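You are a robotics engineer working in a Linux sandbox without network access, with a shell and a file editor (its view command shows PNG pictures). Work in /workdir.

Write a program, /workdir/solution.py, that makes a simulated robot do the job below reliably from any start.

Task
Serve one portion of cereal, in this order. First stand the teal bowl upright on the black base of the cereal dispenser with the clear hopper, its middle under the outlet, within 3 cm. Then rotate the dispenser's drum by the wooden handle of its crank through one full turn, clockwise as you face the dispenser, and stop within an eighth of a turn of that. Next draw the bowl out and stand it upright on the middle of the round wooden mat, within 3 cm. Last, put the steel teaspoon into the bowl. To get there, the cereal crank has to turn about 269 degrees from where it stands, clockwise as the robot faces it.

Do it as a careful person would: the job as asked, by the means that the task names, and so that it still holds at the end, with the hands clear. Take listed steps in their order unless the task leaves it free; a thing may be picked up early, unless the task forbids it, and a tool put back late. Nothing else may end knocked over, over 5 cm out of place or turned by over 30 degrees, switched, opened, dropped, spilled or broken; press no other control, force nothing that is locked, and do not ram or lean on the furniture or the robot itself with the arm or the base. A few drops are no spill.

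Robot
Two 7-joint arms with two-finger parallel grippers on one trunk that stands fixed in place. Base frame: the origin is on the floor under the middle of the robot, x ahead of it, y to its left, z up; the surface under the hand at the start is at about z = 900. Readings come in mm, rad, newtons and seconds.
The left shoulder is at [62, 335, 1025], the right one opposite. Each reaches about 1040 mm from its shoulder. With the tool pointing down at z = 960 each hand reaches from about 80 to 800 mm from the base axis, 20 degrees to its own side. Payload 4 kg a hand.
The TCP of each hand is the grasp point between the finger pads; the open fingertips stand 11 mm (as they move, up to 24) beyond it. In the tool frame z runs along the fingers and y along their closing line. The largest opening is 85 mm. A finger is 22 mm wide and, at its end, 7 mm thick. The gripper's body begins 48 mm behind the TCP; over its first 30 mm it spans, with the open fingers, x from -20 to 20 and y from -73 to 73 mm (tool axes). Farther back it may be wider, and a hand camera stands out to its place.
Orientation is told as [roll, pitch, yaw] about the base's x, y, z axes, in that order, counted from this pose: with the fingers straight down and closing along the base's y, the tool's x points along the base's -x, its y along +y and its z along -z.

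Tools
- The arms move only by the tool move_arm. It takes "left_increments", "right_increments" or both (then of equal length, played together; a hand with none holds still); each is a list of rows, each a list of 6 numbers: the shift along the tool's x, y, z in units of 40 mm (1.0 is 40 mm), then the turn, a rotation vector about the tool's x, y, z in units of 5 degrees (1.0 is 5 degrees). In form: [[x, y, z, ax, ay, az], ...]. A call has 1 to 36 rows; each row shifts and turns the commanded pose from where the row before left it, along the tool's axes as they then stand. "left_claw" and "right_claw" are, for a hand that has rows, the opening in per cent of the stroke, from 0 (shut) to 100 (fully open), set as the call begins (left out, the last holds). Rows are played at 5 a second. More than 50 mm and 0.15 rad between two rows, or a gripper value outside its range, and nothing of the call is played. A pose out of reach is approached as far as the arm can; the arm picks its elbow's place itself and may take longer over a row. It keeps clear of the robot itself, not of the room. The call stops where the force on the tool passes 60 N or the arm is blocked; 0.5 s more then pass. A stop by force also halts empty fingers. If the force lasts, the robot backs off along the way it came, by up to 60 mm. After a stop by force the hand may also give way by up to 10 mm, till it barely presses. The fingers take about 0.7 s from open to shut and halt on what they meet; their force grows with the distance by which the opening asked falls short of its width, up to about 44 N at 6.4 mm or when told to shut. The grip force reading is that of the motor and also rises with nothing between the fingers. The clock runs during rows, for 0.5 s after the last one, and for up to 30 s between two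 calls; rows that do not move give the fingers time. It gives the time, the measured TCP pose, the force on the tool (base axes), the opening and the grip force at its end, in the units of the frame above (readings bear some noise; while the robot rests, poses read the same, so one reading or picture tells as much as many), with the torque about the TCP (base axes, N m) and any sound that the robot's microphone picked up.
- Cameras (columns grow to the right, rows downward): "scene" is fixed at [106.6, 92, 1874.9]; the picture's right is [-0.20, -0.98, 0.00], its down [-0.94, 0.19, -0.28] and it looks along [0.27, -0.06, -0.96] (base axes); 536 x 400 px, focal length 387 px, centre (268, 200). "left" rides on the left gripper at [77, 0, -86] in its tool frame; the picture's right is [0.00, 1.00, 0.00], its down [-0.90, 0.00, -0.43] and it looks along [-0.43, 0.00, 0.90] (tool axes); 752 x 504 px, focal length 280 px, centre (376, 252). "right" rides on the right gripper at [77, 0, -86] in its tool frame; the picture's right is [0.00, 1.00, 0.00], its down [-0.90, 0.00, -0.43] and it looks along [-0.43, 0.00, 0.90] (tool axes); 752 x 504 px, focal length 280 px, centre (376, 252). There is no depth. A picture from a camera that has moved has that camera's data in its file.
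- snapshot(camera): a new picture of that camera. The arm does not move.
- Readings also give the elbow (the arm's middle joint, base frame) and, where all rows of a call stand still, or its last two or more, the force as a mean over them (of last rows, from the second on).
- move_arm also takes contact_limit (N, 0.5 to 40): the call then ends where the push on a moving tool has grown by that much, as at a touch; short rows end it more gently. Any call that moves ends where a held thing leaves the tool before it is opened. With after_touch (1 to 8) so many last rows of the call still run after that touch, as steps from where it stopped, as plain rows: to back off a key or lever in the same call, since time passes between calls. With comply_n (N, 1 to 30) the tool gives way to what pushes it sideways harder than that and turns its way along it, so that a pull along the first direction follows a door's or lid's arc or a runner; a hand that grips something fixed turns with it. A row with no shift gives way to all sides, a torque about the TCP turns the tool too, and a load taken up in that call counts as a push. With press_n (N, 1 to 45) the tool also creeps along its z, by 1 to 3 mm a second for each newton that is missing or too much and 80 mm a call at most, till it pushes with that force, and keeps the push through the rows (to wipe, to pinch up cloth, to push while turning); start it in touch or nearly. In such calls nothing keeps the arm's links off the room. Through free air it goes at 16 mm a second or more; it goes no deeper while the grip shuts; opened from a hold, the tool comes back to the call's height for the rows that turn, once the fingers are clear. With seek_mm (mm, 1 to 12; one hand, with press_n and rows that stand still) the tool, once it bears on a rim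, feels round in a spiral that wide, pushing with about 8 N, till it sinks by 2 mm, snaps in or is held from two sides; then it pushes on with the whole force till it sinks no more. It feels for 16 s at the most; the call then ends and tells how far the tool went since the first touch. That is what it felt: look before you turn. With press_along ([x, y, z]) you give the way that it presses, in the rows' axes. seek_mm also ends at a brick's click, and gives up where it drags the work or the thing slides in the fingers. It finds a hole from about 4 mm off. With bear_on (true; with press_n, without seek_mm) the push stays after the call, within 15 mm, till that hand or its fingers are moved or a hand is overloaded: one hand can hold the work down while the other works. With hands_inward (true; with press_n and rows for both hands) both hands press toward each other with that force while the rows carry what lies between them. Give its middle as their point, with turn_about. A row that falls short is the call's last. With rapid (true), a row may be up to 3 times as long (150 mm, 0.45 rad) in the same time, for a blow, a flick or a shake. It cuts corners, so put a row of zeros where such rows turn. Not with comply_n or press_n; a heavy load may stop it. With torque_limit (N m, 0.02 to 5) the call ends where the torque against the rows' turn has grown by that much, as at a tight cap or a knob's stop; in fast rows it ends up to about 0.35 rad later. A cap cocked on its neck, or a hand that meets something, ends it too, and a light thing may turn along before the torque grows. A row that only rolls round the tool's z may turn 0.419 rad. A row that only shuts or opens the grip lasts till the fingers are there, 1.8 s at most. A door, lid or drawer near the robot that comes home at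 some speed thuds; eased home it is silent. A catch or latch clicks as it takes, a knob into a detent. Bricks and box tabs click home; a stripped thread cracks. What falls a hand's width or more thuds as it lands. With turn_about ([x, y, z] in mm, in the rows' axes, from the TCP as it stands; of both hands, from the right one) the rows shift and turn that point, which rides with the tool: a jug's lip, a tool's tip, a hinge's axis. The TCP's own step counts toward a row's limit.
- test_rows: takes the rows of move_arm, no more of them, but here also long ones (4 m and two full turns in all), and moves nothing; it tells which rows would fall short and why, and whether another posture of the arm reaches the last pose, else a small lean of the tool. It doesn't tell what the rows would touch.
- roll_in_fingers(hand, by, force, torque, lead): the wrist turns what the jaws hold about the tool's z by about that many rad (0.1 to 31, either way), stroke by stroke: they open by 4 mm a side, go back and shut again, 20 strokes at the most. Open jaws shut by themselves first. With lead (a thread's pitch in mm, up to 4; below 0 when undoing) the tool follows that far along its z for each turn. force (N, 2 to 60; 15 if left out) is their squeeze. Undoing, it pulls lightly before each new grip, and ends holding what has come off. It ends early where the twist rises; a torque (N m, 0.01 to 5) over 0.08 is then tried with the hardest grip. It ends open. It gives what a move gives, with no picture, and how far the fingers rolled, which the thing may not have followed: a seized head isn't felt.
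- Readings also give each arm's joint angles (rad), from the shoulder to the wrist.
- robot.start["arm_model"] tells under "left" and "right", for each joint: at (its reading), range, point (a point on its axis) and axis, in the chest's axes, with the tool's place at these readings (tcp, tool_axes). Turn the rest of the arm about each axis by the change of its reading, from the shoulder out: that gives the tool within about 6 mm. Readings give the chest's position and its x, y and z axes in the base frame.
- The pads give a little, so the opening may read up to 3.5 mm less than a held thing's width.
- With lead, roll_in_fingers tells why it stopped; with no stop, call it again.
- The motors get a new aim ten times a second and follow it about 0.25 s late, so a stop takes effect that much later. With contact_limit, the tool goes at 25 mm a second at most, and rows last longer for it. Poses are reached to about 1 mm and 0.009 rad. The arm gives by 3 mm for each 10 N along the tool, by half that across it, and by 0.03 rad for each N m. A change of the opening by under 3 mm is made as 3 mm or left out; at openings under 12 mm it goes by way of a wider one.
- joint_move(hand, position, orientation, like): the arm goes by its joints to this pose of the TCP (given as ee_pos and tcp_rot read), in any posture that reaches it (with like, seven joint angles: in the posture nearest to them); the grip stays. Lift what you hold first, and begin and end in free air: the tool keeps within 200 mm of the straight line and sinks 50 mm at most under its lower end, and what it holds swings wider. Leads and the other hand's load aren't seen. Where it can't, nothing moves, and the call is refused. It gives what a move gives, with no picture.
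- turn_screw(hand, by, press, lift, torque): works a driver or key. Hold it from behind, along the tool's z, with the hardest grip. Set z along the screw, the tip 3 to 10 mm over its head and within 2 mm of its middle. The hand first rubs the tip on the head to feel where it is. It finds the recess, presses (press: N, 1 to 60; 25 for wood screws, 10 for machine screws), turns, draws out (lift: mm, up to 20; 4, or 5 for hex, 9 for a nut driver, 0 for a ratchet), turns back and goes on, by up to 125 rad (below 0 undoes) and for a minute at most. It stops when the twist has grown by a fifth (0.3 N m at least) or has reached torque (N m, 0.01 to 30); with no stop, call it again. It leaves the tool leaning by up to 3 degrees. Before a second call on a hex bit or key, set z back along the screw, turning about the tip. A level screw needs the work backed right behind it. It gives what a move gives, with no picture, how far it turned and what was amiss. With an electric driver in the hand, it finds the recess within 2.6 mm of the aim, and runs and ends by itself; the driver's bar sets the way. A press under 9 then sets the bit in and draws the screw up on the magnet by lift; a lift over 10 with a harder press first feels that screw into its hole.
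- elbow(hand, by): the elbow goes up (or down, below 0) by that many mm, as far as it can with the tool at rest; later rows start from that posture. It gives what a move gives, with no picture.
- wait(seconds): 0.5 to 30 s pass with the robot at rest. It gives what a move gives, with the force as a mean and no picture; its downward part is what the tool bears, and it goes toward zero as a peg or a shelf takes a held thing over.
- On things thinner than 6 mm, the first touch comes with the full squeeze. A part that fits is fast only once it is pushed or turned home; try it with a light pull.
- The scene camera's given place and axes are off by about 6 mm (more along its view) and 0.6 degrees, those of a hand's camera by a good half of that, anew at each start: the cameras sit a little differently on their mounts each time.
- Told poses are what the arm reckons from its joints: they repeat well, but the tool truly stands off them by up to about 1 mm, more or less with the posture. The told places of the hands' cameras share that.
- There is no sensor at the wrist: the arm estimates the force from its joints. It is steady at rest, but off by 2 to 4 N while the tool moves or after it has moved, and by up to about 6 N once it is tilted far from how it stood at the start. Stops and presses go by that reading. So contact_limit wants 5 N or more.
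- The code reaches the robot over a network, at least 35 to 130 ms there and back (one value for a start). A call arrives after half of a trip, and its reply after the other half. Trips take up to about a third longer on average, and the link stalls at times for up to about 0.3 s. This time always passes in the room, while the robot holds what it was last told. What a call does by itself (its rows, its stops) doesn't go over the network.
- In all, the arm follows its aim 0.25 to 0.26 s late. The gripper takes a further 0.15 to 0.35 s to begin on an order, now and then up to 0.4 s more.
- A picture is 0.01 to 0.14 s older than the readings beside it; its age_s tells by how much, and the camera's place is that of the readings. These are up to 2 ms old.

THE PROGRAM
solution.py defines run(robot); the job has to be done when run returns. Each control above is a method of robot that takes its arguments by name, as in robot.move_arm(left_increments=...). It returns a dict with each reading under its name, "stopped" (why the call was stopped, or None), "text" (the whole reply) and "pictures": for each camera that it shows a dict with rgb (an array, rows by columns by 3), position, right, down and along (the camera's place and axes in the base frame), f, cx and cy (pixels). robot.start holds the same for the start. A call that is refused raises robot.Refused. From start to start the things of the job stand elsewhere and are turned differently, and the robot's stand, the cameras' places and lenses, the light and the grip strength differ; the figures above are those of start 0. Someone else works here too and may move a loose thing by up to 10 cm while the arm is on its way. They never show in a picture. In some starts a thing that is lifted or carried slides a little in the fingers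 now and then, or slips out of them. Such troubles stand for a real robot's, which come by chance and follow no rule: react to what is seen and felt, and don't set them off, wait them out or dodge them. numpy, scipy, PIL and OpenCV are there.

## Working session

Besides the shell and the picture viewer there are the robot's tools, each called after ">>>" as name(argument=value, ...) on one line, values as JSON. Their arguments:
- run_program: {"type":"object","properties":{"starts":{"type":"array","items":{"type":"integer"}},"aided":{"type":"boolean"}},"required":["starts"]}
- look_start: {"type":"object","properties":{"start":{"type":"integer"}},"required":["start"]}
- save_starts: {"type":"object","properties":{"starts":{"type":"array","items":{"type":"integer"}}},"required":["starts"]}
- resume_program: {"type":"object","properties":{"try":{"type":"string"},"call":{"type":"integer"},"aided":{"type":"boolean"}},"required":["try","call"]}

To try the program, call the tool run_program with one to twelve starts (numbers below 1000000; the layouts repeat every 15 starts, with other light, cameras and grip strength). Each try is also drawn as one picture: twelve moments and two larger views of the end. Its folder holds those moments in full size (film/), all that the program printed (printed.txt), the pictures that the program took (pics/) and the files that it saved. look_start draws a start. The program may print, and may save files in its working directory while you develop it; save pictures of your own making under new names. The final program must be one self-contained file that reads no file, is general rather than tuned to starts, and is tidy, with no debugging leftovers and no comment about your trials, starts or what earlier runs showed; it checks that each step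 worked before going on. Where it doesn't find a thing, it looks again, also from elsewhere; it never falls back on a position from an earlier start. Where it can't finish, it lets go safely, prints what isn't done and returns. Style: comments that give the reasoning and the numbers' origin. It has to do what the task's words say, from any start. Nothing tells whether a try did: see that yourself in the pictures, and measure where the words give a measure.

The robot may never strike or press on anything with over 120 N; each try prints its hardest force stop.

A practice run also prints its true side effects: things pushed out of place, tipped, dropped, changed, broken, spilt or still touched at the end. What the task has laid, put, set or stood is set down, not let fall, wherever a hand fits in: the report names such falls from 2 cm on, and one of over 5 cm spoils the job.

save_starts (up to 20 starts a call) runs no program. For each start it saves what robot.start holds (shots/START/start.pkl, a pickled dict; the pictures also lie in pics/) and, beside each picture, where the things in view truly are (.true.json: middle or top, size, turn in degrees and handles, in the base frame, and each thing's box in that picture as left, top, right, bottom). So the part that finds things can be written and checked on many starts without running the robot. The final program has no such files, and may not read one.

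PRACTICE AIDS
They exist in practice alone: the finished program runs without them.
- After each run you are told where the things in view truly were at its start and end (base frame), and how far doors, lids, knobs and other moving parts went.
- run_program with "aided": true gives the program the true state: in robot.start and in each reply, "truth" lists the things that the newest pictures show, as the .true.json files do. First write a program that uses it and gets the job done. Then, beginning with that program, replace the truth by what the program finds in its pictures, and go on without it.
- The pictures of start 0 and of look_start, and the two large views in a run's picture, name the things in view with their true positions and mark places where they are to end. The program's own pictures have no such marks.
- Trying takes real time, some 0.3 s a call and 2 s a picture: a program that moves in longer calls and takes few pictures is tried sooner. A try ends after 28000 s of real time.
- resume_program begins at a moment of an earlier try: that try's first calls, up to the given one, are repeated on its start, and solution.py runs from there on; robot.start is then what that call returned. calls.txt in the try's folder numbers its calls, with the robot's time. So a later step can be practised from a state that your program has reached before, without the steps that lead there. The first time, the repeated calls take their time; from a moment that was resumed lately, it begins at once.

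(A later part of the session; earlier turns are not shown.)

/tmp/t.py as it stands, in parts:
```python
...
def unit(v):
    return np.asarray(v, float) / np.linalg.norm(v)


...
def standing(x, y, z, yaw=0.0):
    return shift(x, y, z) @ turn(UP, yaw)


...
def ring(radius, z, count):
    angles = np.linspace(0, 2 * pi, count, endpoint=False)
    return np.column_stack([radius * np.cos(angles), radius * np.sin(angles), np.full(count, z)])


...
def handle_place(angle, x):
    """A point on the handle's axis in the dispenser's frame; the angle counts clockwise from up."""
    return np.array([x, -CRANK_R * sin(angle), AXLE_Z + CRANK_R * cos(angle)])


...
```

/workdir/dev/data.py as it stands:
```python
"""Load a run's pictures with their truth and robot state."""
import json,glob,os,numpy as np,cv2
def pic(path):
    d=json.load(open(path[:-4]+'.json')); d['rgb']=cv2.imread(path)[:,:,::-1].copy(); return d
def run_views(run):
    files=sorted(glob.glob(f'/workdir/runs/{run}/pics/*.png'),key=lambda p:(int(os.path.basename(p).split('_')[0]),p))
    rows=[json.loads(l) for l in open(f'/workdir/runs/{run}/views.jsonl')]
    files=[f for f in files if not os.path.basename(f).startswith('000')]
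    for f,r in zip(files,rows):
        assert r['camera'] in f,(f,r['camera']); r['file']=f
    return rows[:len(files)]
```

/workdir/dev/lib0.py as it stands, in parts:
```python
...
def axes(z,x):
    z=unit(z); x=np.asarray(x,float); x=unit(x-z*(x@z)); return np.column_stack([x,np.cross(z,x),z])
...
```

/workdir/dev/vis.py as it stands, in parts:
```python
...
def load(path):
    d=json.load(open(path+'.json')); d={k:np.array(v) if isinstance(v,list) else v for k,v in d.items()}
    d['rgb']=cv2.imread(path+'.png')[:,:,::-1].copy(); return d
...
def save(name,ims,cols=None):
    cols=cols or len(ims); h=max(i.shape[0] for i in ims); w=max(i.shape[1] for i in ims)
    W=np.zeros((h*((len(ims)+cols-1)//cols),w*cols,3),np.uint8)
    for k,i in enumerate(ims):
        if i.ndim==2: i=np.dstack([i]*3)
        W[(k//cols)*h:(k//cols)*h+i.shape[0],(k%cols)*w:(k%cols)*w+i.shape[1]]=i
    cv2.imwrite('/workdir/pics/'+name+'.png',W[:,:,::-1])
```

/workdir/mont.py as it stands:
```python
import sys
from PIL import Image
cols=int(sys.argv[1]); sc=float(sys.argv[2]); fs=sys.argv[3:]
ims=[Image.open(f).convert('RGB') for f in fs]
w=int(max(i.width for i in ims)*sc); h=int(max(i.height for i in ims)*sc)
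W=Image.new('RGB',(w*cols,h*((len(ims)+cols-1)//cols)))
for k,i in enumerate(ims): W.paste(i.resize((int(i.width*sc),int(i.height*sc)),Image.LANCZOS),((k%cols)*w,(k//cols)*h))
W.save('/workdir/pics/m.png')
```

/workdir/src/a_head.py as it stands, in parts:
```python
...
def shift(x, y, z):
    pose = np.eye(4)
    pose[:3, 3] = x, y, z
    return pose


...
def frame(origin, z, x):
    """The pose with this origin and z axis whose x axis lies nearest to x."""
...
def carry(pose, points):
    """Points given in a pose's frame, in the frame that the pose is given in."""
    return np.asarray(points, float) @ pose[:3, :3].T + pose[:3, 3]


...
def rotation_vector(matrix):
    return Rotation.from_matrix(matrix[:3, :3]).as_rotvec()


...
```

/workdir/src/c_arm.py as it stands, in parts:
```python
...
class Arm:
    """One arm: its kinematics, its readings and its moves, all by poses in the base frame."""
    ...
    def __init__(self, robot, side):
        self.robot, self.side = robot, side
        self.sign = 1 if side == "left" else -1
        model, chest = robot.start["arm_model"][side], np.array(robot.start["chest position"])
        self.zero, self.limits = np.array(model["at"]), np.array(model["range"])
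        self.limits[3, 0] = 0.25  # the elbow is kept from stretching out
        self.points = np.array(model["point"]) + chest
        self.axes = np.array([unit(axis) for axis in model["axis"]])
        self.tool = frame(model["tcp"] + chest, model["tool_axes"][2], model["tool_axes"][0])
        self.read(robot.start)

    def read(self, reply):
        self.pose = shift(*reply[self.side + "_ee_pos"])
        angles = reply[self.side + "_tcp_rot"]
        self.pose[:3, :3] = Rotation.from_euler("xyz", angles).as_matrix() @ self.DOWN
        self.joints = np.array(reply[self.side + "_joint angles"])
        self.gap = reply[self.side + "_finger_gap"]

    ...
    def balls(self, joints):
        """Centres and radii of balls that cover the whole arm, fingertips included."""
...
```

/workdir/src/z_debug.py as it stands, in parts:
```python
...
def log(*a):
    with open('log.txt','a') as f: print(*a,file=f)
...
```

```bash
cd /workdir; P=runs/006_start17/pics; ls $P/*.png | head -14 | xargs -n1 basename | tr '\n' ' '; python3 mont.py 3 0.8 $(ls $P/*.png | head -12)
```

```text
000_left.png 000_right.png 000_scene.png 011_left.png 013_left.png 020_right.png 022_right.png 027_left.png 028_right.png 029_scene.png 033_left.png 039_right.png 043_left.png 044_right.png 
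```

View /workdir/pics/m.png

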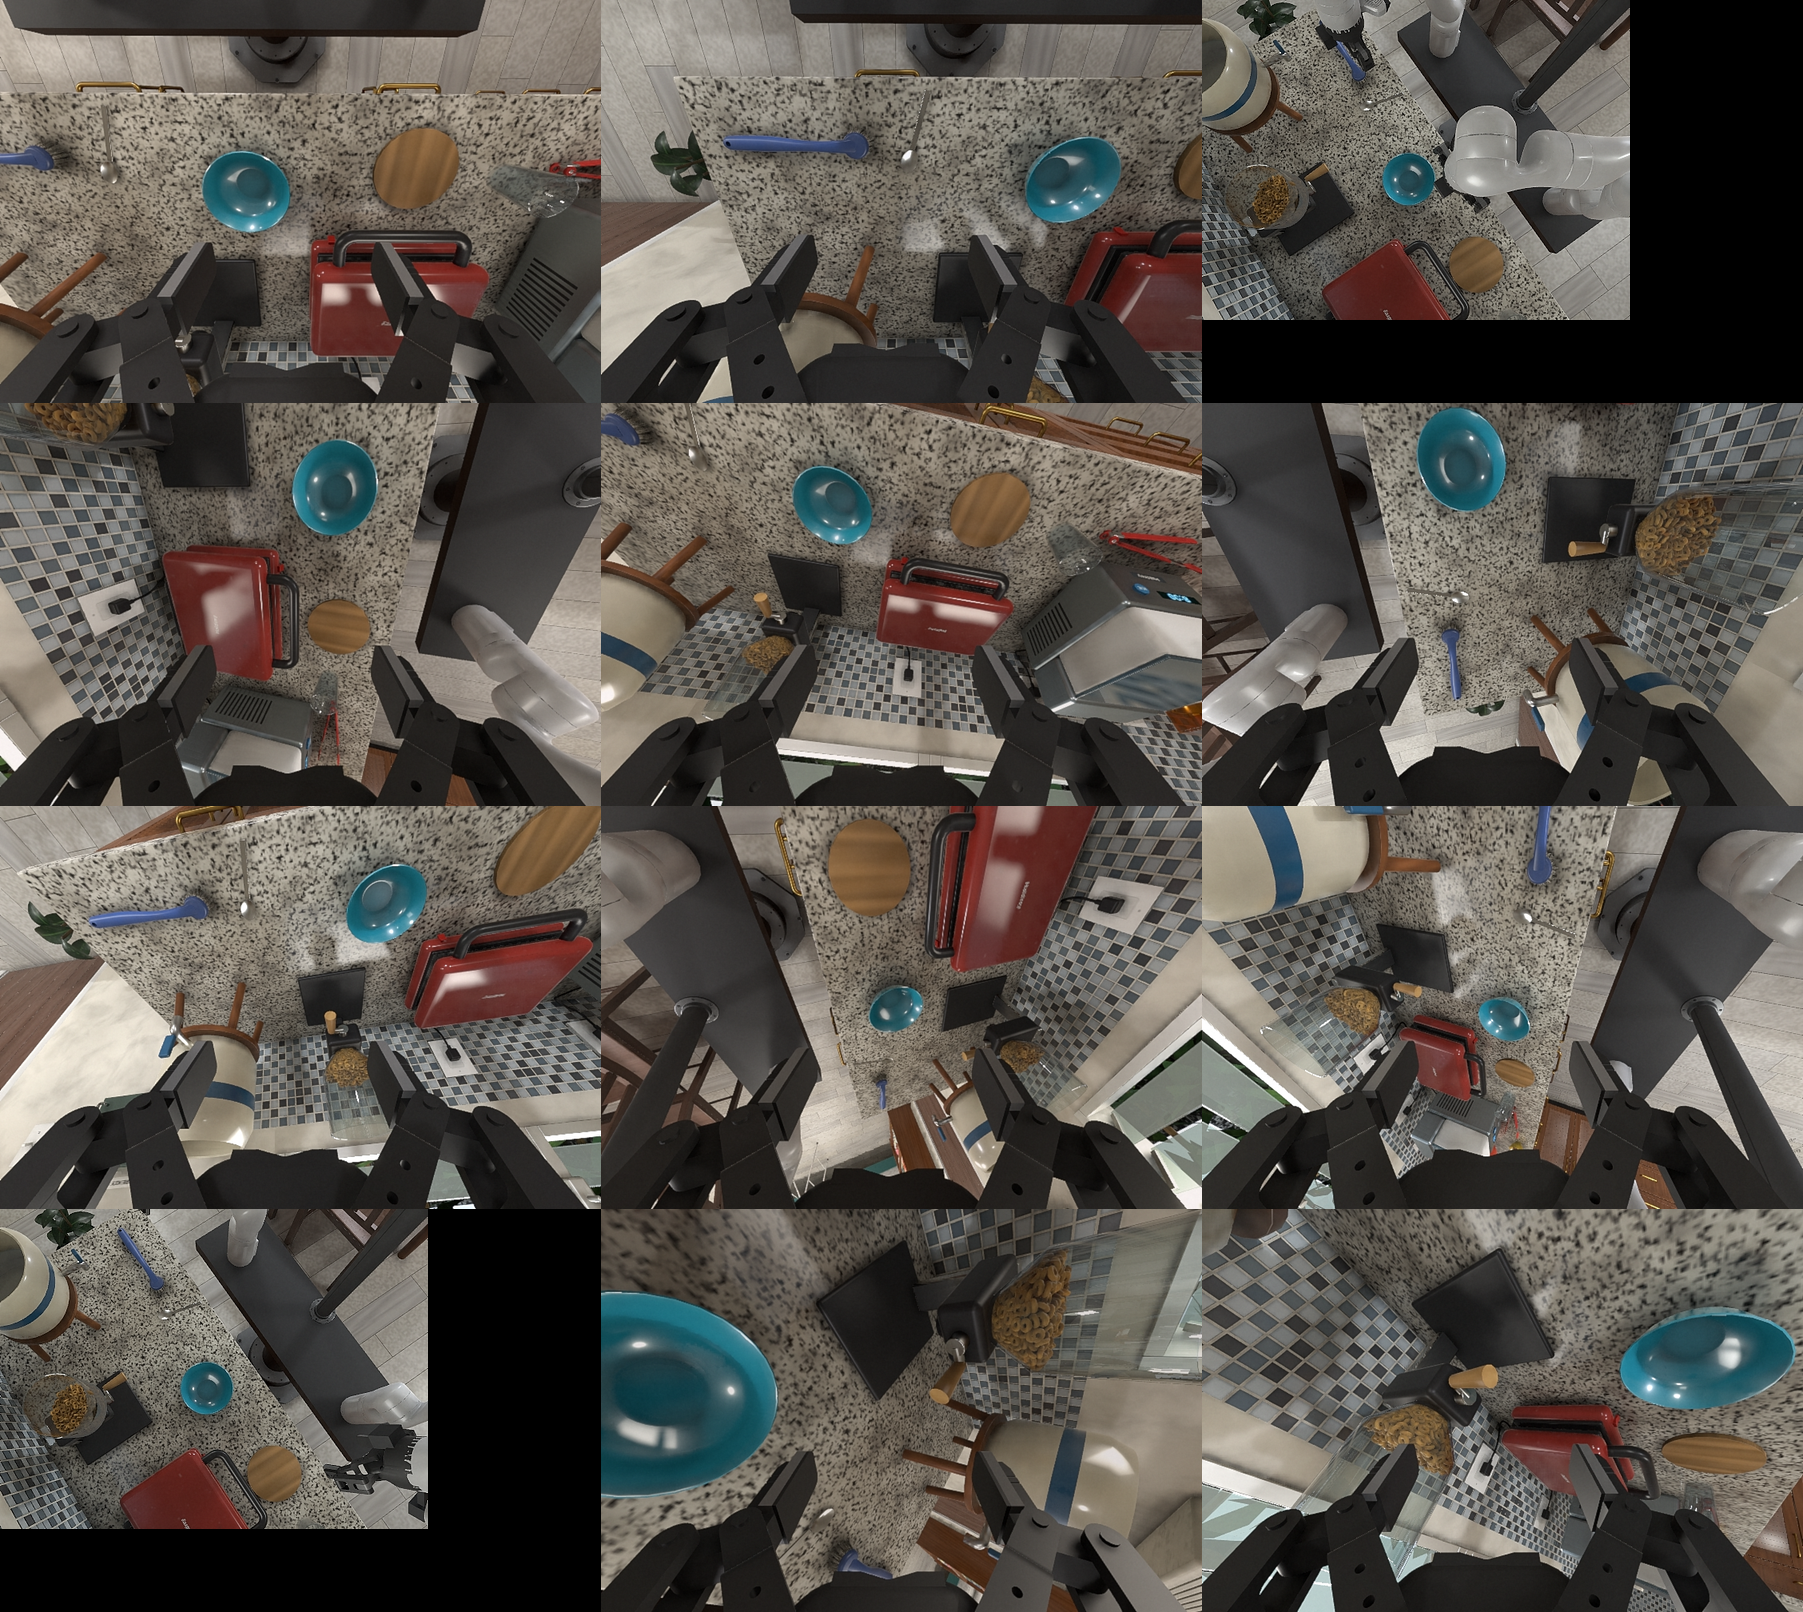

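```bash
cd /workdir; cat > src/b1_view.py <<'E'
# ------------------------------------------------------------------ pictures

HAND_CAMERA = np.array([77.0, 0.0, -86.0])  # in the tool frame
# The part of the counter that the hands reach, as x and y ranges.
COUNTER = (120, 920), (-620, 620)


def ramp(value, low, high):
    return np.clip((value - low) / (high - low), 0, 1)


def blur(image, sigma):
    return cv2.GaussianBlur(image, (0, 0), sigma)


def level_grid(x_range, y_range, z, step):
    """Points on a level plane; rows run along x and columns along y."""
    x, y = np.meshgrid(np.arange(*x_range, step), np.arange(*y_range, step), indexing="ij")
    return np.dstack([x, y, np.full(x.shape, z)])


class Camera:
    """What calibration tells of a camera: its offset from the told pose, and its white."""

    def __init__(self):
        self.offset = np.eye(4)
        self.white = np.zeros(3, np.float32)


class View:
    """One picture with its camera's pose, and a mask of the pixels that the robot leaves free."""

    def __init__(self, picture, camera, arms, side):
        self.camera, self.side = camera, side
        self.told = frame(picture["position"], picture["along"], np.array(picture["right"]))
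        self.focal, self.centre = picture["f"], np.array([picture["cx"], picture["cy"]]) - 0.5
        self.rgb = np.array(picture["rgb"], np.uint8)
        rows, columns = np.indices(self.rgb.shape[:2])
        free = np.ones(rows.shape, np.uint8)
        for arm in arms:
            centres, radii = arm.balls(arm.joints)
            if arm.side == side:
                centres = centres[:Arm.LINK_BALLS]
                # The fingers begin just under the picture's middle and spread toward its corners;
                # their tips lie 135 mm from the lens.
                across = abs(columns - self.centre[0]) / self.focal
                down = (rows - self.centre[1]) / self.focal
                hidden = down > 0.07 + 0.35 * np.maximum(0, across - (arm.gap / 2 + 35) / 135)
                free[hidden & ((across > (arm.gap / 2 - 3) / 135) | (down > 0.4))] = 0
            for centre, radius in zip(centres, radii):
                depth = (centre - self.told[:3, 3]) @ self.told[:3, 2]
                if depth > 2 * radius:
                    pixel = tuple(self.project(centre).astype(int).tolist())
                    cv2.circle(free, pixel, int(self.focal * (radius + 10) / depth), 0, -1)
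        self.free = free

    @property
    def pose(self):
        return self.told @ self.camera.offset

    def project(self, points):
        local = carry(np.linalg.inv(self.pose), points)
        depth = local[..., 2:]
        return np.where(depth > 20, self.centre + self.focal * local[..., :2] / np.maximum(depth, 20), -1e4)

    def rays(self, pixels):
        """The pixels' directions in the camera's own axes."""
        flat = (pixels - self.centre) / self.focal
        return np.concatenate([flat, np.ones_like(flat[..., :1])], axis=-1)

    def sample(self, image, pixels):
        """An image's values at a table of pixels, and which of these are free."""
        pixels = pixels.astype(np.float32)
        return (cv2.remap(image, pixels, None, cv2.INTER_LINEAR, borderMode=cv2.BORDER_REPLICATE),
                cv2.remap(self.free, pixels, None, cv2.INTER_NEAREST) > 0)

    def footprint(self, points):
        """How many mm of a level plane a pixel covers there, the long way."""
        way = points - self.pose[:3, 3]
        depth = np.maximum(way @ self.pose[:3, 2], 20)
        return depth / self.focal * np.sqrt(np.linalg.norm(way, axis=-1) / abs(way[..., 2]))

    def logs(self):
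        """Log colours with the counter's tint taken off; the 10 keeps the grain of blacks small."""
        return np.log(self.rgb + np.float32(10)) - self.camera.white

    def grey(self):
        return self.logs().mean(2)


def speckle_matches(views, top):
    """Rows (view, pixel, other view, its pixel, mm per pixel) of the same speckles of the counter."""
    step, half, search = 1.5, 16, 12  # patches of 50 mm, sought within 18 mm
    grid = level_grid(*COUNTER, top, step)
    maps = []
    for view in views:
        grey, free = view.sample(view.grey(), view.project(grid))
        usable = cv2.erode(free.astype(np.uint8), np.ones((2 * half + 9,) * 2, np.uint8)) > 0
        maps.append((blur(grey, 1) - blur(grey, 5), usable))
    matches, edge = [], half + search
    for row, column in itertools.product(*(range(edge, size - edge, 30) for size in grid.shape[:2])):
        place = grid[row, column]
        sizes = {index: view.footprint(place) for index, view in enumerate(views) if maps[index][1][row, column]}
        for a, b in itertools.combinations([index for index in sizes if sizes[index] < 4], 2):
            patch = maps[a][0][row - half:row + half + 1, column - half:column + half + 1]
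            around = maps[b][0][row - edge:row + edge + 1, column - edge:column + edge + 1]
            scores = cv2.matchTemplate(around, patch, cv2.TM_CCOEFF_NORMED)
            i, j = np.unravel_index(scores.argmax(), scores.shape)
            # A true match is a sharp peak inside the window; an edge or a plain face gives a ridge.
            if (scores[i, j] > 0.65 and 0 < min(i, j) and max(i, j) < 2 * search
                    and (scores > scores[i, j] - 0.25).sum() < 30):
                moved = [i + peak_offset(*scores[i - 1:i + 2, j]) - search,
                         j + peak_offset(*scores[i, j - 1:j + 2]) - search, 0]
                matches.append((a, views[a].project(place), b, views[b].project(place + step * np.array(moved)),
                                math.hypot(sizes[a], sizes[b])))
    return matches


def peak_offset(before, at, after):
    """Where the parabola through three evenly spaced values peaks, from the middle one."""
    return (after - before) / (2 * np.maximum(2 * at - before - after, 1e-6))


def small_pose(numbers):
    """A pose from a shift and a rotation vector."""
    pose = shift(*numbers[:3])
    pose[:3, :3] = Rotation.from_rotvec(numbers[3:]).as_matrix()
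    return pose


def calibrate(views, top):
    """Set the cameras' offsets so that all views agree on the speckles; returns the counter's height."""
    cameras = list({id(view.camera): view.camera for view in views}.values())
    matches = speckle_matches(views, top)
    if len(matches) < 50:
        return top
    first, first_pixels, second, second_pixels, sizes = map(np.array, zip(*matches))
    ends = [(indices, np.array([views[index].rays(pixel) for index, pixel in zip(indices, pixels)]))
            for indices, pixels in ((first, first_pixels), (second, second_pixels))]
    # The task tells how far the mounts are off: 6 mm and 0.6 degrees, a hand's half of that.
    spreads = np.array([[6, 6, 9, 0.01, 0.01, 0.01]] * len(cameras))
    for view in views:
        if view.side != "scene":
            spreads[cameras.index(view.camera)] = 3, 3, 4, 0.006, 0.006, 0.006

    def misfit(numbers):
        for camera, offset in zip(cameras, numbers[1:].reshape(-1, 6) * spreads):
            camera.offset = small_pose(offset)
        poses, places = np.array([view.pose for view in views]), []
        for indices, rays in ends:
            origins, ways = poses[indices, :3, 3], np.einsum("nij,nj->ni", poses[indices, :3, :3], rays)
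            places.append(origins[:, :2] + ways[:, :2] * (top + numbers[0] - origins[:, 2:]) / ways[:, 2:])
        # The matches of a view share the error of the arm's pose, so each counts only for a little.
        return np.concatenate([((places[0] - places[1]) / sizes[:, None]).ravel(), numbers / 2])

    solution = least_squares(misfit, np.zeros(1 + spreads.size), loss="soft_l1", f_scale=0.5).x
    calibrate.res = misfit(solution)[:2*len(matches)]; calibrate.m=matches
    return top + solution[0]


E
cat > dev/ev.py <<'E'
"""Offline helpers: build Views from a run's pictures."""
import sys,os,json,pickle,glob,numpy as np,cv2,time
sys.path.insert(0,'/workdir/dev')
from data import *; from vis import save
src=''.join(open(f).read() for f in ['/workdir/src/a_head.py',*sorted(glob.glob('/workdir/src/b[0-9]_*.py')),'/workdir/src/c_arm.py'])
exec(compile(src,'src','exec'),globals())
RUNS=[os.path.basename(p) for p in sorted(glob.glob('/workdir/runs/006_*'))]
class R0:
    start=pickle.load(open('/workdir/shots/0/start.pkl','rb'))
class Run:
    def __init__(s,name):
        s.name=name; s.rows=run_views(name); s.arms=Arm(R0,'left'),Arm(R0,'right'); s.cams={c:Camera() for c in('left','right','scene')}
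        s.T={}
        for r in s.rows[:9]:
            for t in r['truth'] or []: s.T.setdefault(t['name'],t)
    def view(s,i):
        r=s.rows[i]
        for a in s.arms: a.read(r['state'])
        v=View(pic(r['file']),s.cams[r['camera']],s.arms,r['camera']); v.T={t['name']:t for t in r['truth'] or []}; v.row=r; return v
    def calibrated(s):
        f=f'/workdir/dev/cal_{s.name}.pkl'
        for c,(o,w) in pickle.load(open(f,'rb')).items(): s.cams[c].offset,s.cams[c].white=o,w
        return s
E
cat > dev/t_cal.py <<'E'
from ev import *
for n in RUNS:
    r=Run(n); V=[r.view(i) for i in range(min(9,len(r.rows)))]
    for c in ['scene']:
        pass
    t=time.time(); top=calibrate(V,900.); res=calibrate.res
    print(n,len(V),'top %.1f'%top,'n',len(res)//2,'mad %.2f px p95 %.2f'%(np.median(abs(res)),np.percentile(abs(res),95)),'%.1fs'%(time.time()-t))
    for c,k in r.cams.items(): print('    ',c,k.offset[:3,3].round(1),np.degrees(rotation_vector(k.offset)).round(2),end='')
    print()
    g=level_grid(*COUNTER,900,8)
    for c,k in r.cams.items():
        px=[]
        for v in V:
            if v.side==c:
                a,f=v.sample(v.logs(),v.project(g)); px.append(a[f])
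        w=np.median(np.vstack(px)-np.vstack(px).mean(1,keepdims=True),0); k.white=w.astype(np.float32); print('    ',w.round(2),np.median(np.vstack(px)).round(2),end='')
    print()
    pickle.dump({c:(k.offset,k.white) for c,k in r.cams.items()},open(f'/workdir/dev/cal_{n}.pkl','wb'))
E
cd dev; python3 t_cal.py
```

```text
006_start16 9 top 900.3 n 1575 mad 0.08 px p95 0.33 1.6s
     left [ 0.2 -2.1 -2.2] [-0.39 -0.12  0.02]     right [ 0.4 -1.4  2.6] [-0.26 -0.15  0.05]     scene [-2.   1.6  3.1] [-0.67 -0.02 -0.59]
     [ 0.11  0.01 -0.12] 4.64     [ 0.08  0.02 -0.11] 4.61     [ 0.11  0.01 -0.12] 4.6
006_start17 9 top 899.6 n 1893 mad 0.09 px p95 0.39 1.5s
     left [ 3.1 -1.6 -1. ] [ 0.19  0.27 -0.4 ]     right [ 4.7  2.6 -4.9] [ 0.28  0.28 -0.43]     scene [1.5 1.4 7.2] [ 0.62 -0.49 -0.71]
     [ 0.09  0.01 -0.1 ] 4.54     [ 0.06  0.01 -0.07] 4.61     [ 0.05  0.02 -0.07] 4.6
006_start18 9 top 897.5 n 1550 mad 0.07 px p95 0.27 1.5s
     left [ 0.2 -3.7 -4.8] [0.05 0.09 0.15]     right [-1.3 -2.   7.4] [ 0.23  0.26 -0.46]     scene [3.8 4.9 4.3] [ 0.87 -0.11 -0.07]
     [ 0.12  0.03 -0.15] 4.61     [ 0.22  0.01 -0.23] 4.53     [ 0.13  0.02 -0.15] 4.57
006_start20 9 top 900.1 n 1500 mad 0.11 px p95 0.51 1.6s
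     left [3.  2.1 0.5] [-0.14 -0.05 -0.12]     right [-1.3  0.8  1.3] [-0.11  0.43 -0.42]     scene [-6.4  2.  -0.7] [-0.18  0.36  0.03]
     [ 0.05  0.   -0.06] 4.57     [ 0.04  0.01 -0.05] 4.49     [ 0.07  0.   -0.07] 4.37
006_start21 9 top 899.8 n 1138 mad 0.08 px p95 0.34 1.4s
     left [-2.8  4.5 -2.3] [-0.06 -0.01  0.24]     right [-0.   1.9 -9.8] [-0.19 -0.02  0.1 ]     scene [3.9 6.3 4.1] [0.09 0.45 0.16]
     [ 0.1   0.02 -0.12] 4.73     [ 0.13  0.01 -0.14] 4.75     [ 0.08  0.02 -0.11] 4.54
006_start22 7 top 899.7 n 1086 mad 0.05 px p95 0.30 1.1s
     left [2.2 1.5 2.4] [-0.09 -0.24 -0.08]     right [ 0.2 -3.  -2.3] [-0.13 -0.01  0.18]     scene [-1.4 -2.3  4.5] [-0.24  0.15 -0.63]
     [ 0.08  0.03 -0.11] 4.4     [ 0.14  0.02 -0.16] 4.44     [ 0.06  0.02 -0.08] 4.48
006_start23 9 top 900.9 n 1452 mad 0.13 px p95 0.48 1.5s
     left [-2.7 -2.6 -2.2] [-0.23  0.08 -0.16]     right [ 1.3  0.2 -6.5] [ 0.27  0.19 -0.46]     scene [-7.2  1.9 -4.4] [-0.19 -0.22  0.07]
     [ 0.14 -0.   -0.15] 4.47     [ 0.07  0.01 -0.08] 4.5     [ 0.06  0.02 -0.08] 4.42
006_start24 9 top 899.9 n 1416 mad 0.08 px p95 0.27 1.5s
     left [ 0.5 -0.3  5.3] [0.17 0.38 0.01]     right [-0.6 -1.1  0.4] [-0.42 -0.06  0.03]     scene [-2.1  9.5  5.6] [-0.22  0.41  0.19]
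     [ 0.08  0.01 -0.09] 4.51     [ 0.05  0.03 -0.08] 4.42     [ 0.07  0.01 -0.09] 4.52
006_start25 9 top 900.9 n 1204 mad 0.09 px p95 0.32 1.6s
     left [ 4.3 -1.   9.8] [-0.07  0.36  0.17]     right [-1.6  1.1 -2.9] [-0.04  0.26 -0.19]     scene [ 1.8  0.3 14.7] [ 0.28 -0.06  0.11]
     [ 0.1   0.02 -0.12] 4.66     [ 0.07  0.02 -0.09] 4.73     [ 0.09  0.02 -0.11] 4.6
006_start26 9 top 899.3 n 1616 mad 0.16 px p95 0.69 1.5s
     left [ 2.1  1.6 -6.9] [0.09 0.08 0.09]     right [-1.2 -2.6 -8.9] [ 0.33 -0.18  0.05]     scene [-1.3  7.4 -3.2] [-0.31 -0.42 -0.16]
     [ 0.07  0.01 -0.09] 4.55     [ 0.06  0.01 -0.07] 4.48     [ 0.07  0.01 -0.08] 4.54
006_start27 7 top 896.3 n 1161 mad 0.07 px p95 0.25 1.1s
     left [ 2.5 -2.6  0.6] [-0.12 -0.38  0.13]     right [-0.7  0.2 -2.1] [0.08 0.02 0.02]     scene [-5.5  2.   1.4] [ 0.07  0.19 -0.31]
     [ 0.09  0.02 -0.12] 4.68     [ 0.11  0.01 -0.12] 4.65     [ 0.09  0.02 -0.11] 4.73
006_start29 7 top 899.0 n 1098 mad 0.05 px p95 0.27 1.1s
     left [0.4 1.5 1.2] [0.06 0.   0.12]     right [0.3 2.6 0.5] [-0.01 -0.12  0.32]     scene [ 3.5 -6.8 -6.3] [-0.03 -0.37  0.27]
     [ 0.14  0.01 -0.15] 4.66     [ 0.1   0.01 -0.11] 4.7     [ 0.1   0.02 -0.12] 4.48
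```

```bash
cd /workdir/dev; cat > t_col.py <<'E'
from ev import *
import matplotlib; 
S={k:[] for k in ['granite','bowl','mat','handle','base','band','press','cereal','brush','spoon']}
for n in RUNS:
    r=Run(n).calibrated(); T=r.T
    sp=T['spot under the cereal dispenser']; D=standing(*sp['top'][:2],900,radians(sp['yaw']+90))
    for i in range(min(9,len(r.rows))):
        v=r.view(i); L=v.logs()
        def add(k,P,rad=0):
            a,f=v.sample(L,v.project(np.array(P,float)[None]))
            S[k]+=list(a[f])
        b=v.T.get('cereal bowl'); 
        if b: add('bowl',np.array(b['centre'])+ring(66,26,16))
        m=v.T.get('trivet')
        if m: add('mat',np.array(m['centre'])+ring(50,5,16))
        add('handle',carry(D,[handle_place(radians(91.2),x) for x in (-100,-90,-80)]))
        add('base',carry(D,[[-75,y,12] for y in range(-70,71,20)]))
        add('cereal',carry(D,ring(15,240,6)))
        add('granite',carry(D,ring(15,0,16)+[-150,-110,0]))
        if 'crock spigot' in T:
            C=standing(*T['crock spigot']['pivot'][:2],900,radians(sp['yaw']+90))@shift(160,0,0)
            R=carry(C,ring(106,292,32)); d=v.pose[:3,3]-C[:3,3]; add('band',R[((R-C[:3,3])[:,:2]@unit(d[:2]))>60])
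        if 'sandwich press plate' in T: add('press',np.array(T['sandwich press plate']['centre'])+ring(70,20,16))
        if 'dish brush' in T: add('brush',np.array(T['dish brush']['centre'])+[[0,y,0] for y in (-30,0,30)])
        if 'teaspoon' in T: t=T['teaspoon']; add('spoon',carry(standing(*t['centre'],radians(t['yaw'])),[[x,0,0] for x in range(-55,10,8)]))
for k,a in S.items():
    a=np.array(a); print('%-8s'%k,len(a),*[f'{nm} {np.percentile(x,[3,15,50,85,97]).round(2)}' for nm,x in (('R-G',a[:,0]-a[:,1]),('G-B',a[:,1]-a[:,2]),('grey',a.mean(1)))])
E
sed -i '/import matplotlib/d' t_col.py; python3 t_col.py
```

```text
granite  1370 R-G [-0.3  -0.02 -0.    0.01  0.03] G-B [-0.15 -0.03  0.01  0.03  0.07] grey [4.19 4.54 4.76 4.96 5.25]
bowl     1406 R-G [-1.26 -1.18 -0.94 -0.57 -0.28] G-B [-0.25 -0.23 -0.2  -0.18 -0.14] grey [4.1  4.28 4.55 4.83 5.13]
mat      1155 R-G [0.05 0.13 0.19 0.21 0.23] G-B [0.03 0.13 0.25 0.31 0.34] grey [4.39 4.51 4.68 4.89 5.13]
handle   254 R-G [0.06 0.12 0.18 0.21 0.23] G-B [0.03 0.11 0.24 0.33 0.36] grey [4.25 4.45 4.65 4.87 5.14]
base     779 R-G [-0.09 -0.06 -0.04 -0.01  0.01] G-B [-0.15 -0.1  -0.07 -0.05 -0.02] grey [3.6  3.72 4.04 4.52 4.94]
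band     223 R-G [-0.62 -0.46 -0.35 -0.22 -0.03] G-B [-0.34 -0.31 -0.27 -0.2  -0.02] grey [3.89 4.06 4.25 4.42 4.53]
press    787 R-G [-0.06  0.1   0.5   0.68  0.78] G-B [-0.13 -0.1  -0.04  0.02  0.06] grey [3.94 4.06 4.35 5.02 5.57]
cereal   339 R-G [0.07 0.11 0.16 0.23 0.29] G-B [0.1  0.17 0.25 0.34 0.49] grey [4.09 4.29 4.54 4.8  5.07]
brush    122 R-G [-0.28 -0.25 -0.18 -0.09 -0.01] G-B [-0.5  -0.48 -0.4  -0.22 -0.  ] grey [4.29 4.47 4.71 4.96 5.29]
spoon    643 R-G [-0.11 -0.02  0.01  0.02  0.14] G-B [-0.14 -0.02  0.03  0.05  0.1 ] grey [3.96 4.34 4.58 4.87 5.55]
```

```bash
cd /workdir/dev; cat > t_base.py <<'E'
from ev import *
ims=[]
for n in RUNS[:8]:
    r=Run(n).calibrated(); T=r.T
    sp=T['spot under the cereal dispenser']; D=standing(*sp['top'][:2],900,radians(sp['yaw']+90))
    for i in range(min(9,len(r.rows))):
        v=r.view(i); g=carry(D,level_grid((-130,170),(-130,130),12,1.3)); a,f=v.sample(v.rgb,v.project(g)); a[~f]//=3; a[~f,0]+=60
        ims.append(a[::-1,::-1])
save('m',ims,9)
E
python3 t_base.py
```

```text
(no output)
```

View /workdir/pics/m.png

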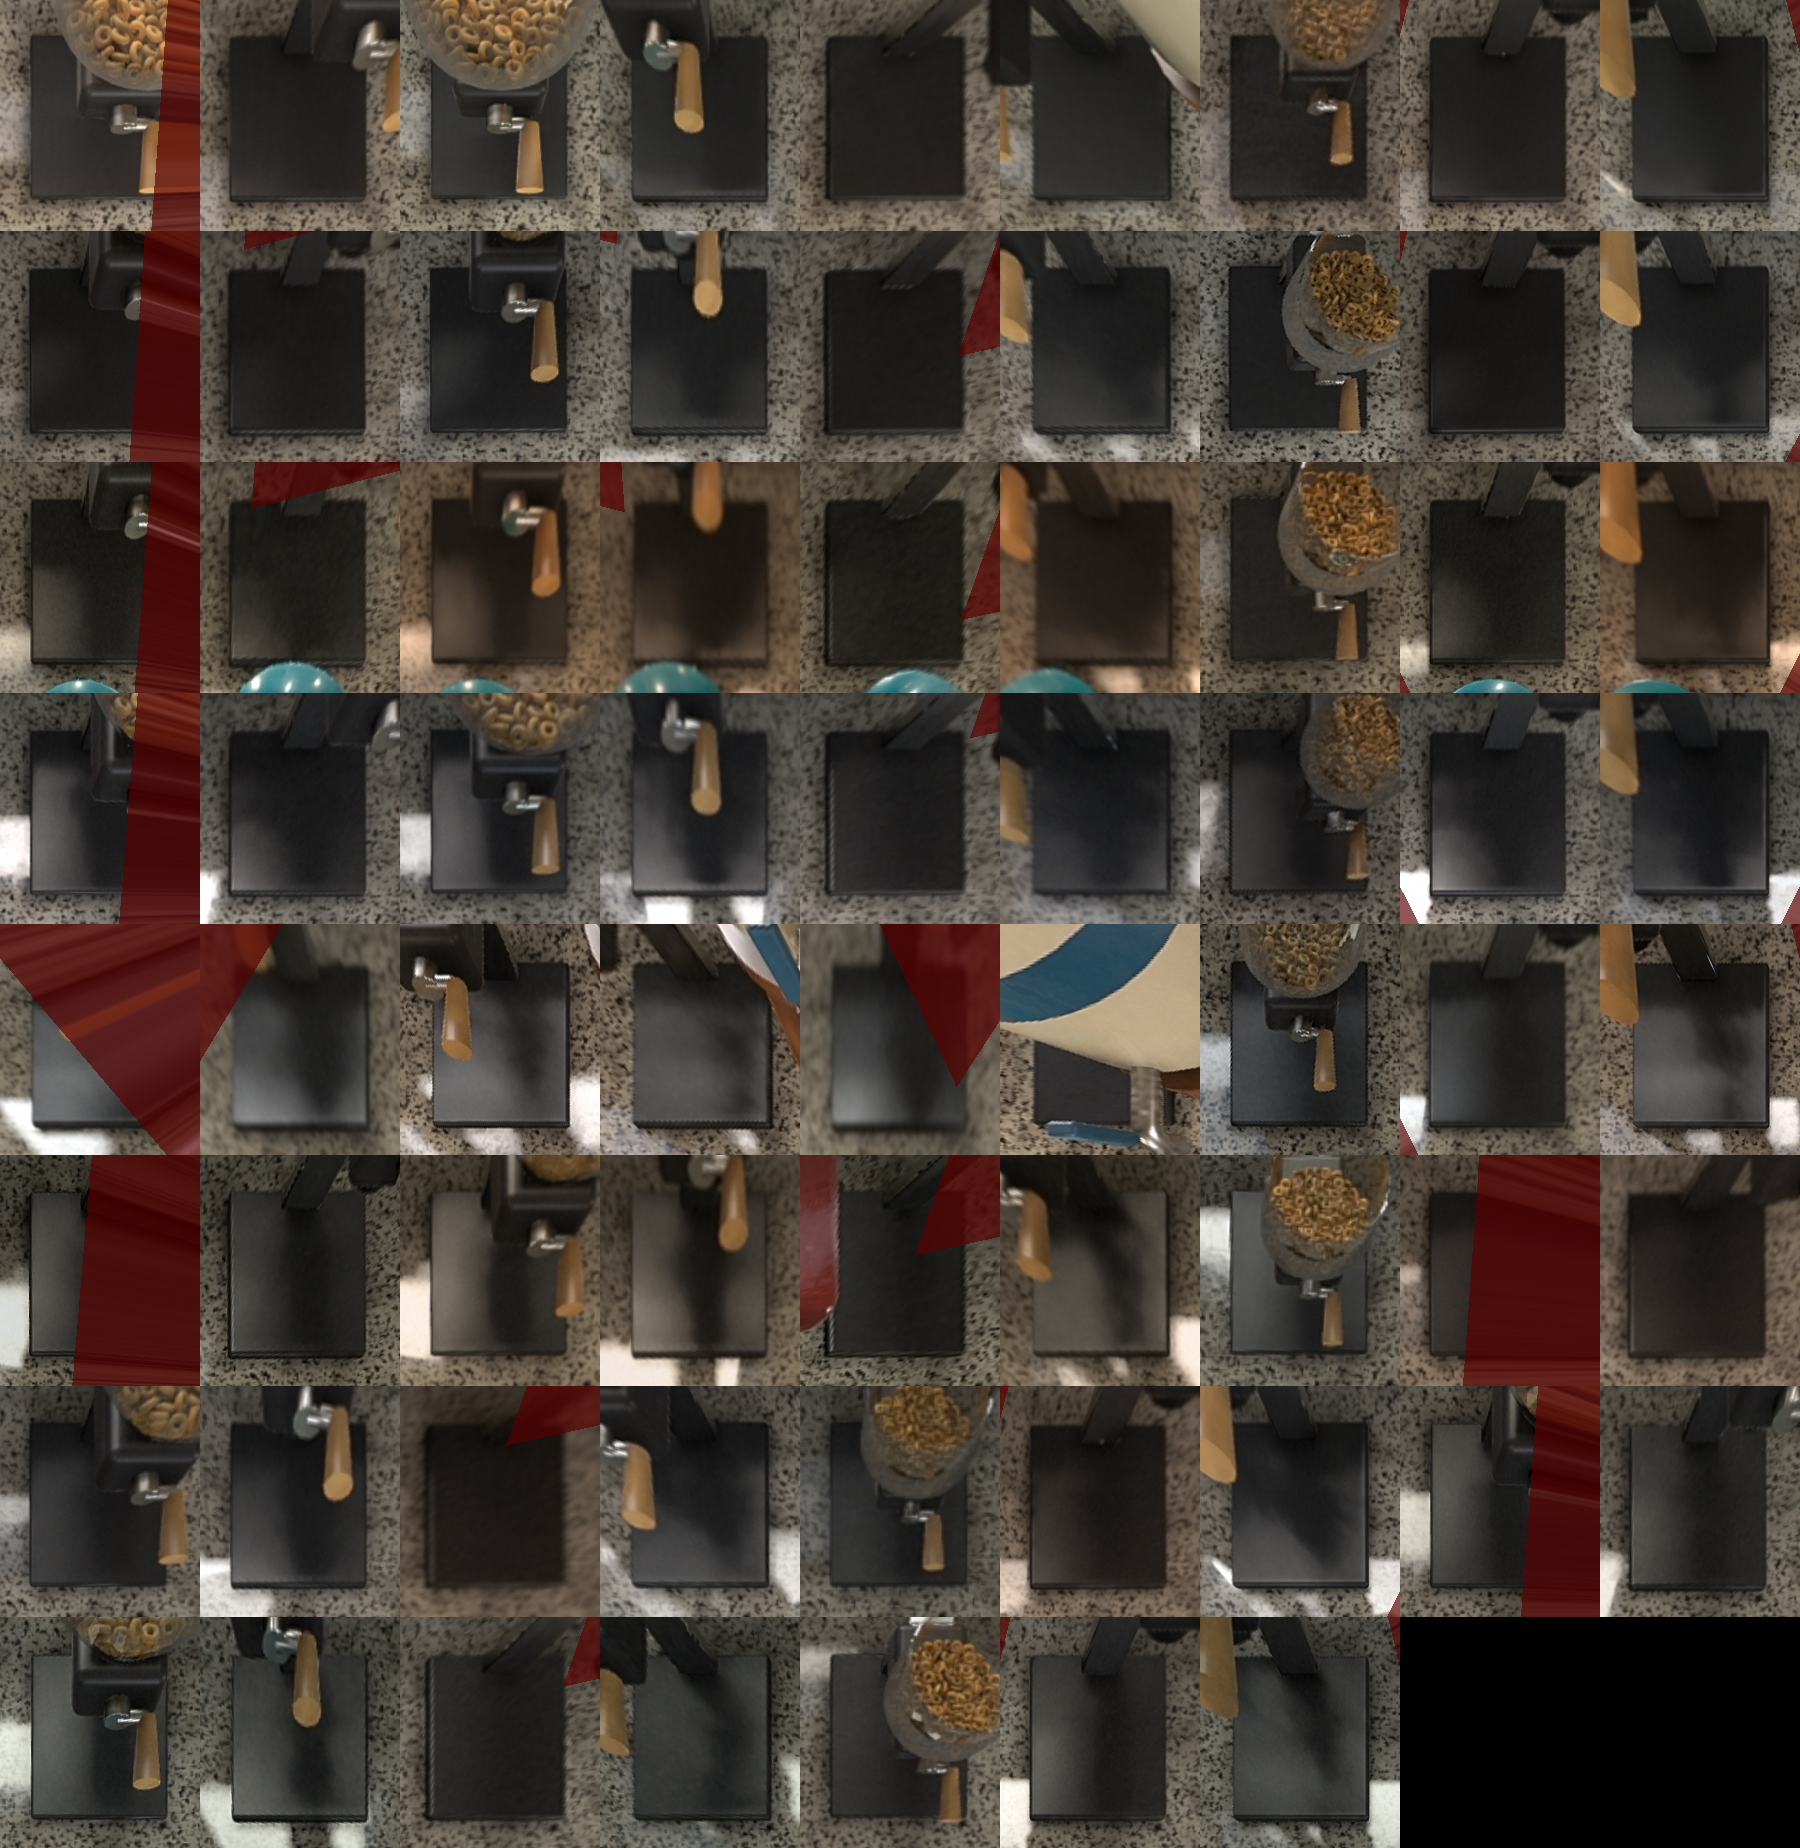

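```bash
cd /workdir/dev; cat > t_show.py <<'E'
from ev import *
r=Run(sys.argv[1]).calibrated()
if len(sys.argv)==2:
    for i,x in enumerate(r.rows): print(i,x['n'],x['camera'],x['who'],end=' | ')
else:
    ims=[]
    for i in map(int,sys.argv[2:]):
        v=r.view(i); a=v.rgb.copy(); a[v.free==0,0]=np.minimum(a[v.free==0,0].astype(int)+50,255); ims.append(cv2.resize(a,None,fx=.75,fy=.75,interpolation=cv2.INTER_AREA))
    save('m',ims,3)
E
python3 t_show.py 006_start17; python3 t_show.py 006_start17 12 13 14 15 19 20 22 23 24
```

```text
0 8 left run survey | 1 10 left run survey | 2 14 right run survey | 3 16 right run survey | 4 19 left run survey | 5 20 right run survey | 6 21 scene run survey | 7 24 left measure_dispenser look_at | 8 29 right measure_dispenser look_at | 9 32 left find_bowl find | 10 33 right find_bowl find | 11 34 scene find_bowl find | 12 41 right bowl_under_outlet move_bowl | 13 43 right bowl_under_outlet move_bowl | 14 47 right move_bowl bowl_in_hand | 15 49 right move_bowl bowl_in_hand | 16 50 left move_bowl <lambda> | 17 51 right move_bowl <lambda> | 18 52 scene move_bowl <lambda> | 19 54 right move_bowl bowl_in_hand | 20 68 left measure_dispenser look_at | 21 74 right measure_dispenser look_at | 22 83 left run turn_crank | 23 84 right run turn_crank | 24 97 left measure_dispenser look_at | 25 102 right measure_dispenser look_at | 26 105 left bowl_onto_mat find | 27 106 right bowl_onto_mat find | 28 107 scene bowl_onto_mat find | 29 108 left find_bowl find | 30 109 right find_bowl find | 31 110 scene find_bowl find | 32 115 left bowl_onto_mat move_bowl | 33 117 left bowl_onto_mat move_bowl | 34 121 left move_bowl bowl_in_hand | 35 123 left move_bowl bowl_in_hand | 36 125 left move_bowl bowl_in_hand | 37 126 left move_bowl renew | 38 127 right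 move_bowl renew | 39 128 scene move_bowl renew | 40 130 left move_bowl bowl_in_hand | 41 139 left bowl_onto_mat check_mat | 42 140 right bowl_onto_mat check_mat | 43 141 scene bowl_onto_mat check_mat | 44 142 left run spoon_into_bowl | 45 143 right run spoon_into_bowl | 46 144 scene run spoon_into_bowl | 47 151 left run spoon_into_bowl | 48 153 left run spoon_into_bowl | 49 158 left run spoon_into_bowl | 50 165 left run spoon_into_bowl | 51 166 right run spoon_into_bowl | 52 167 scene run spoon_into_bowl | 53 174 left run spoon_into_bowl | 54 176 left run spoon_into_bowl | 55 181 left run spoon_into_bowl | 56 183 left run spoon_into_bowl | 57 188 left run spoon_into_bowl | 58 190 left run spoon_into_bowl | 59 191 right run spoon_into_bowl | 60 193 left run spoon_into_bowl | 61 194 right run spoon_into_bowl | 62 198 left run spoon_into_bowl | 63 206 left spoon_into_bowl look_at | 64 211 right spoon_into_bowl look_at | 
```

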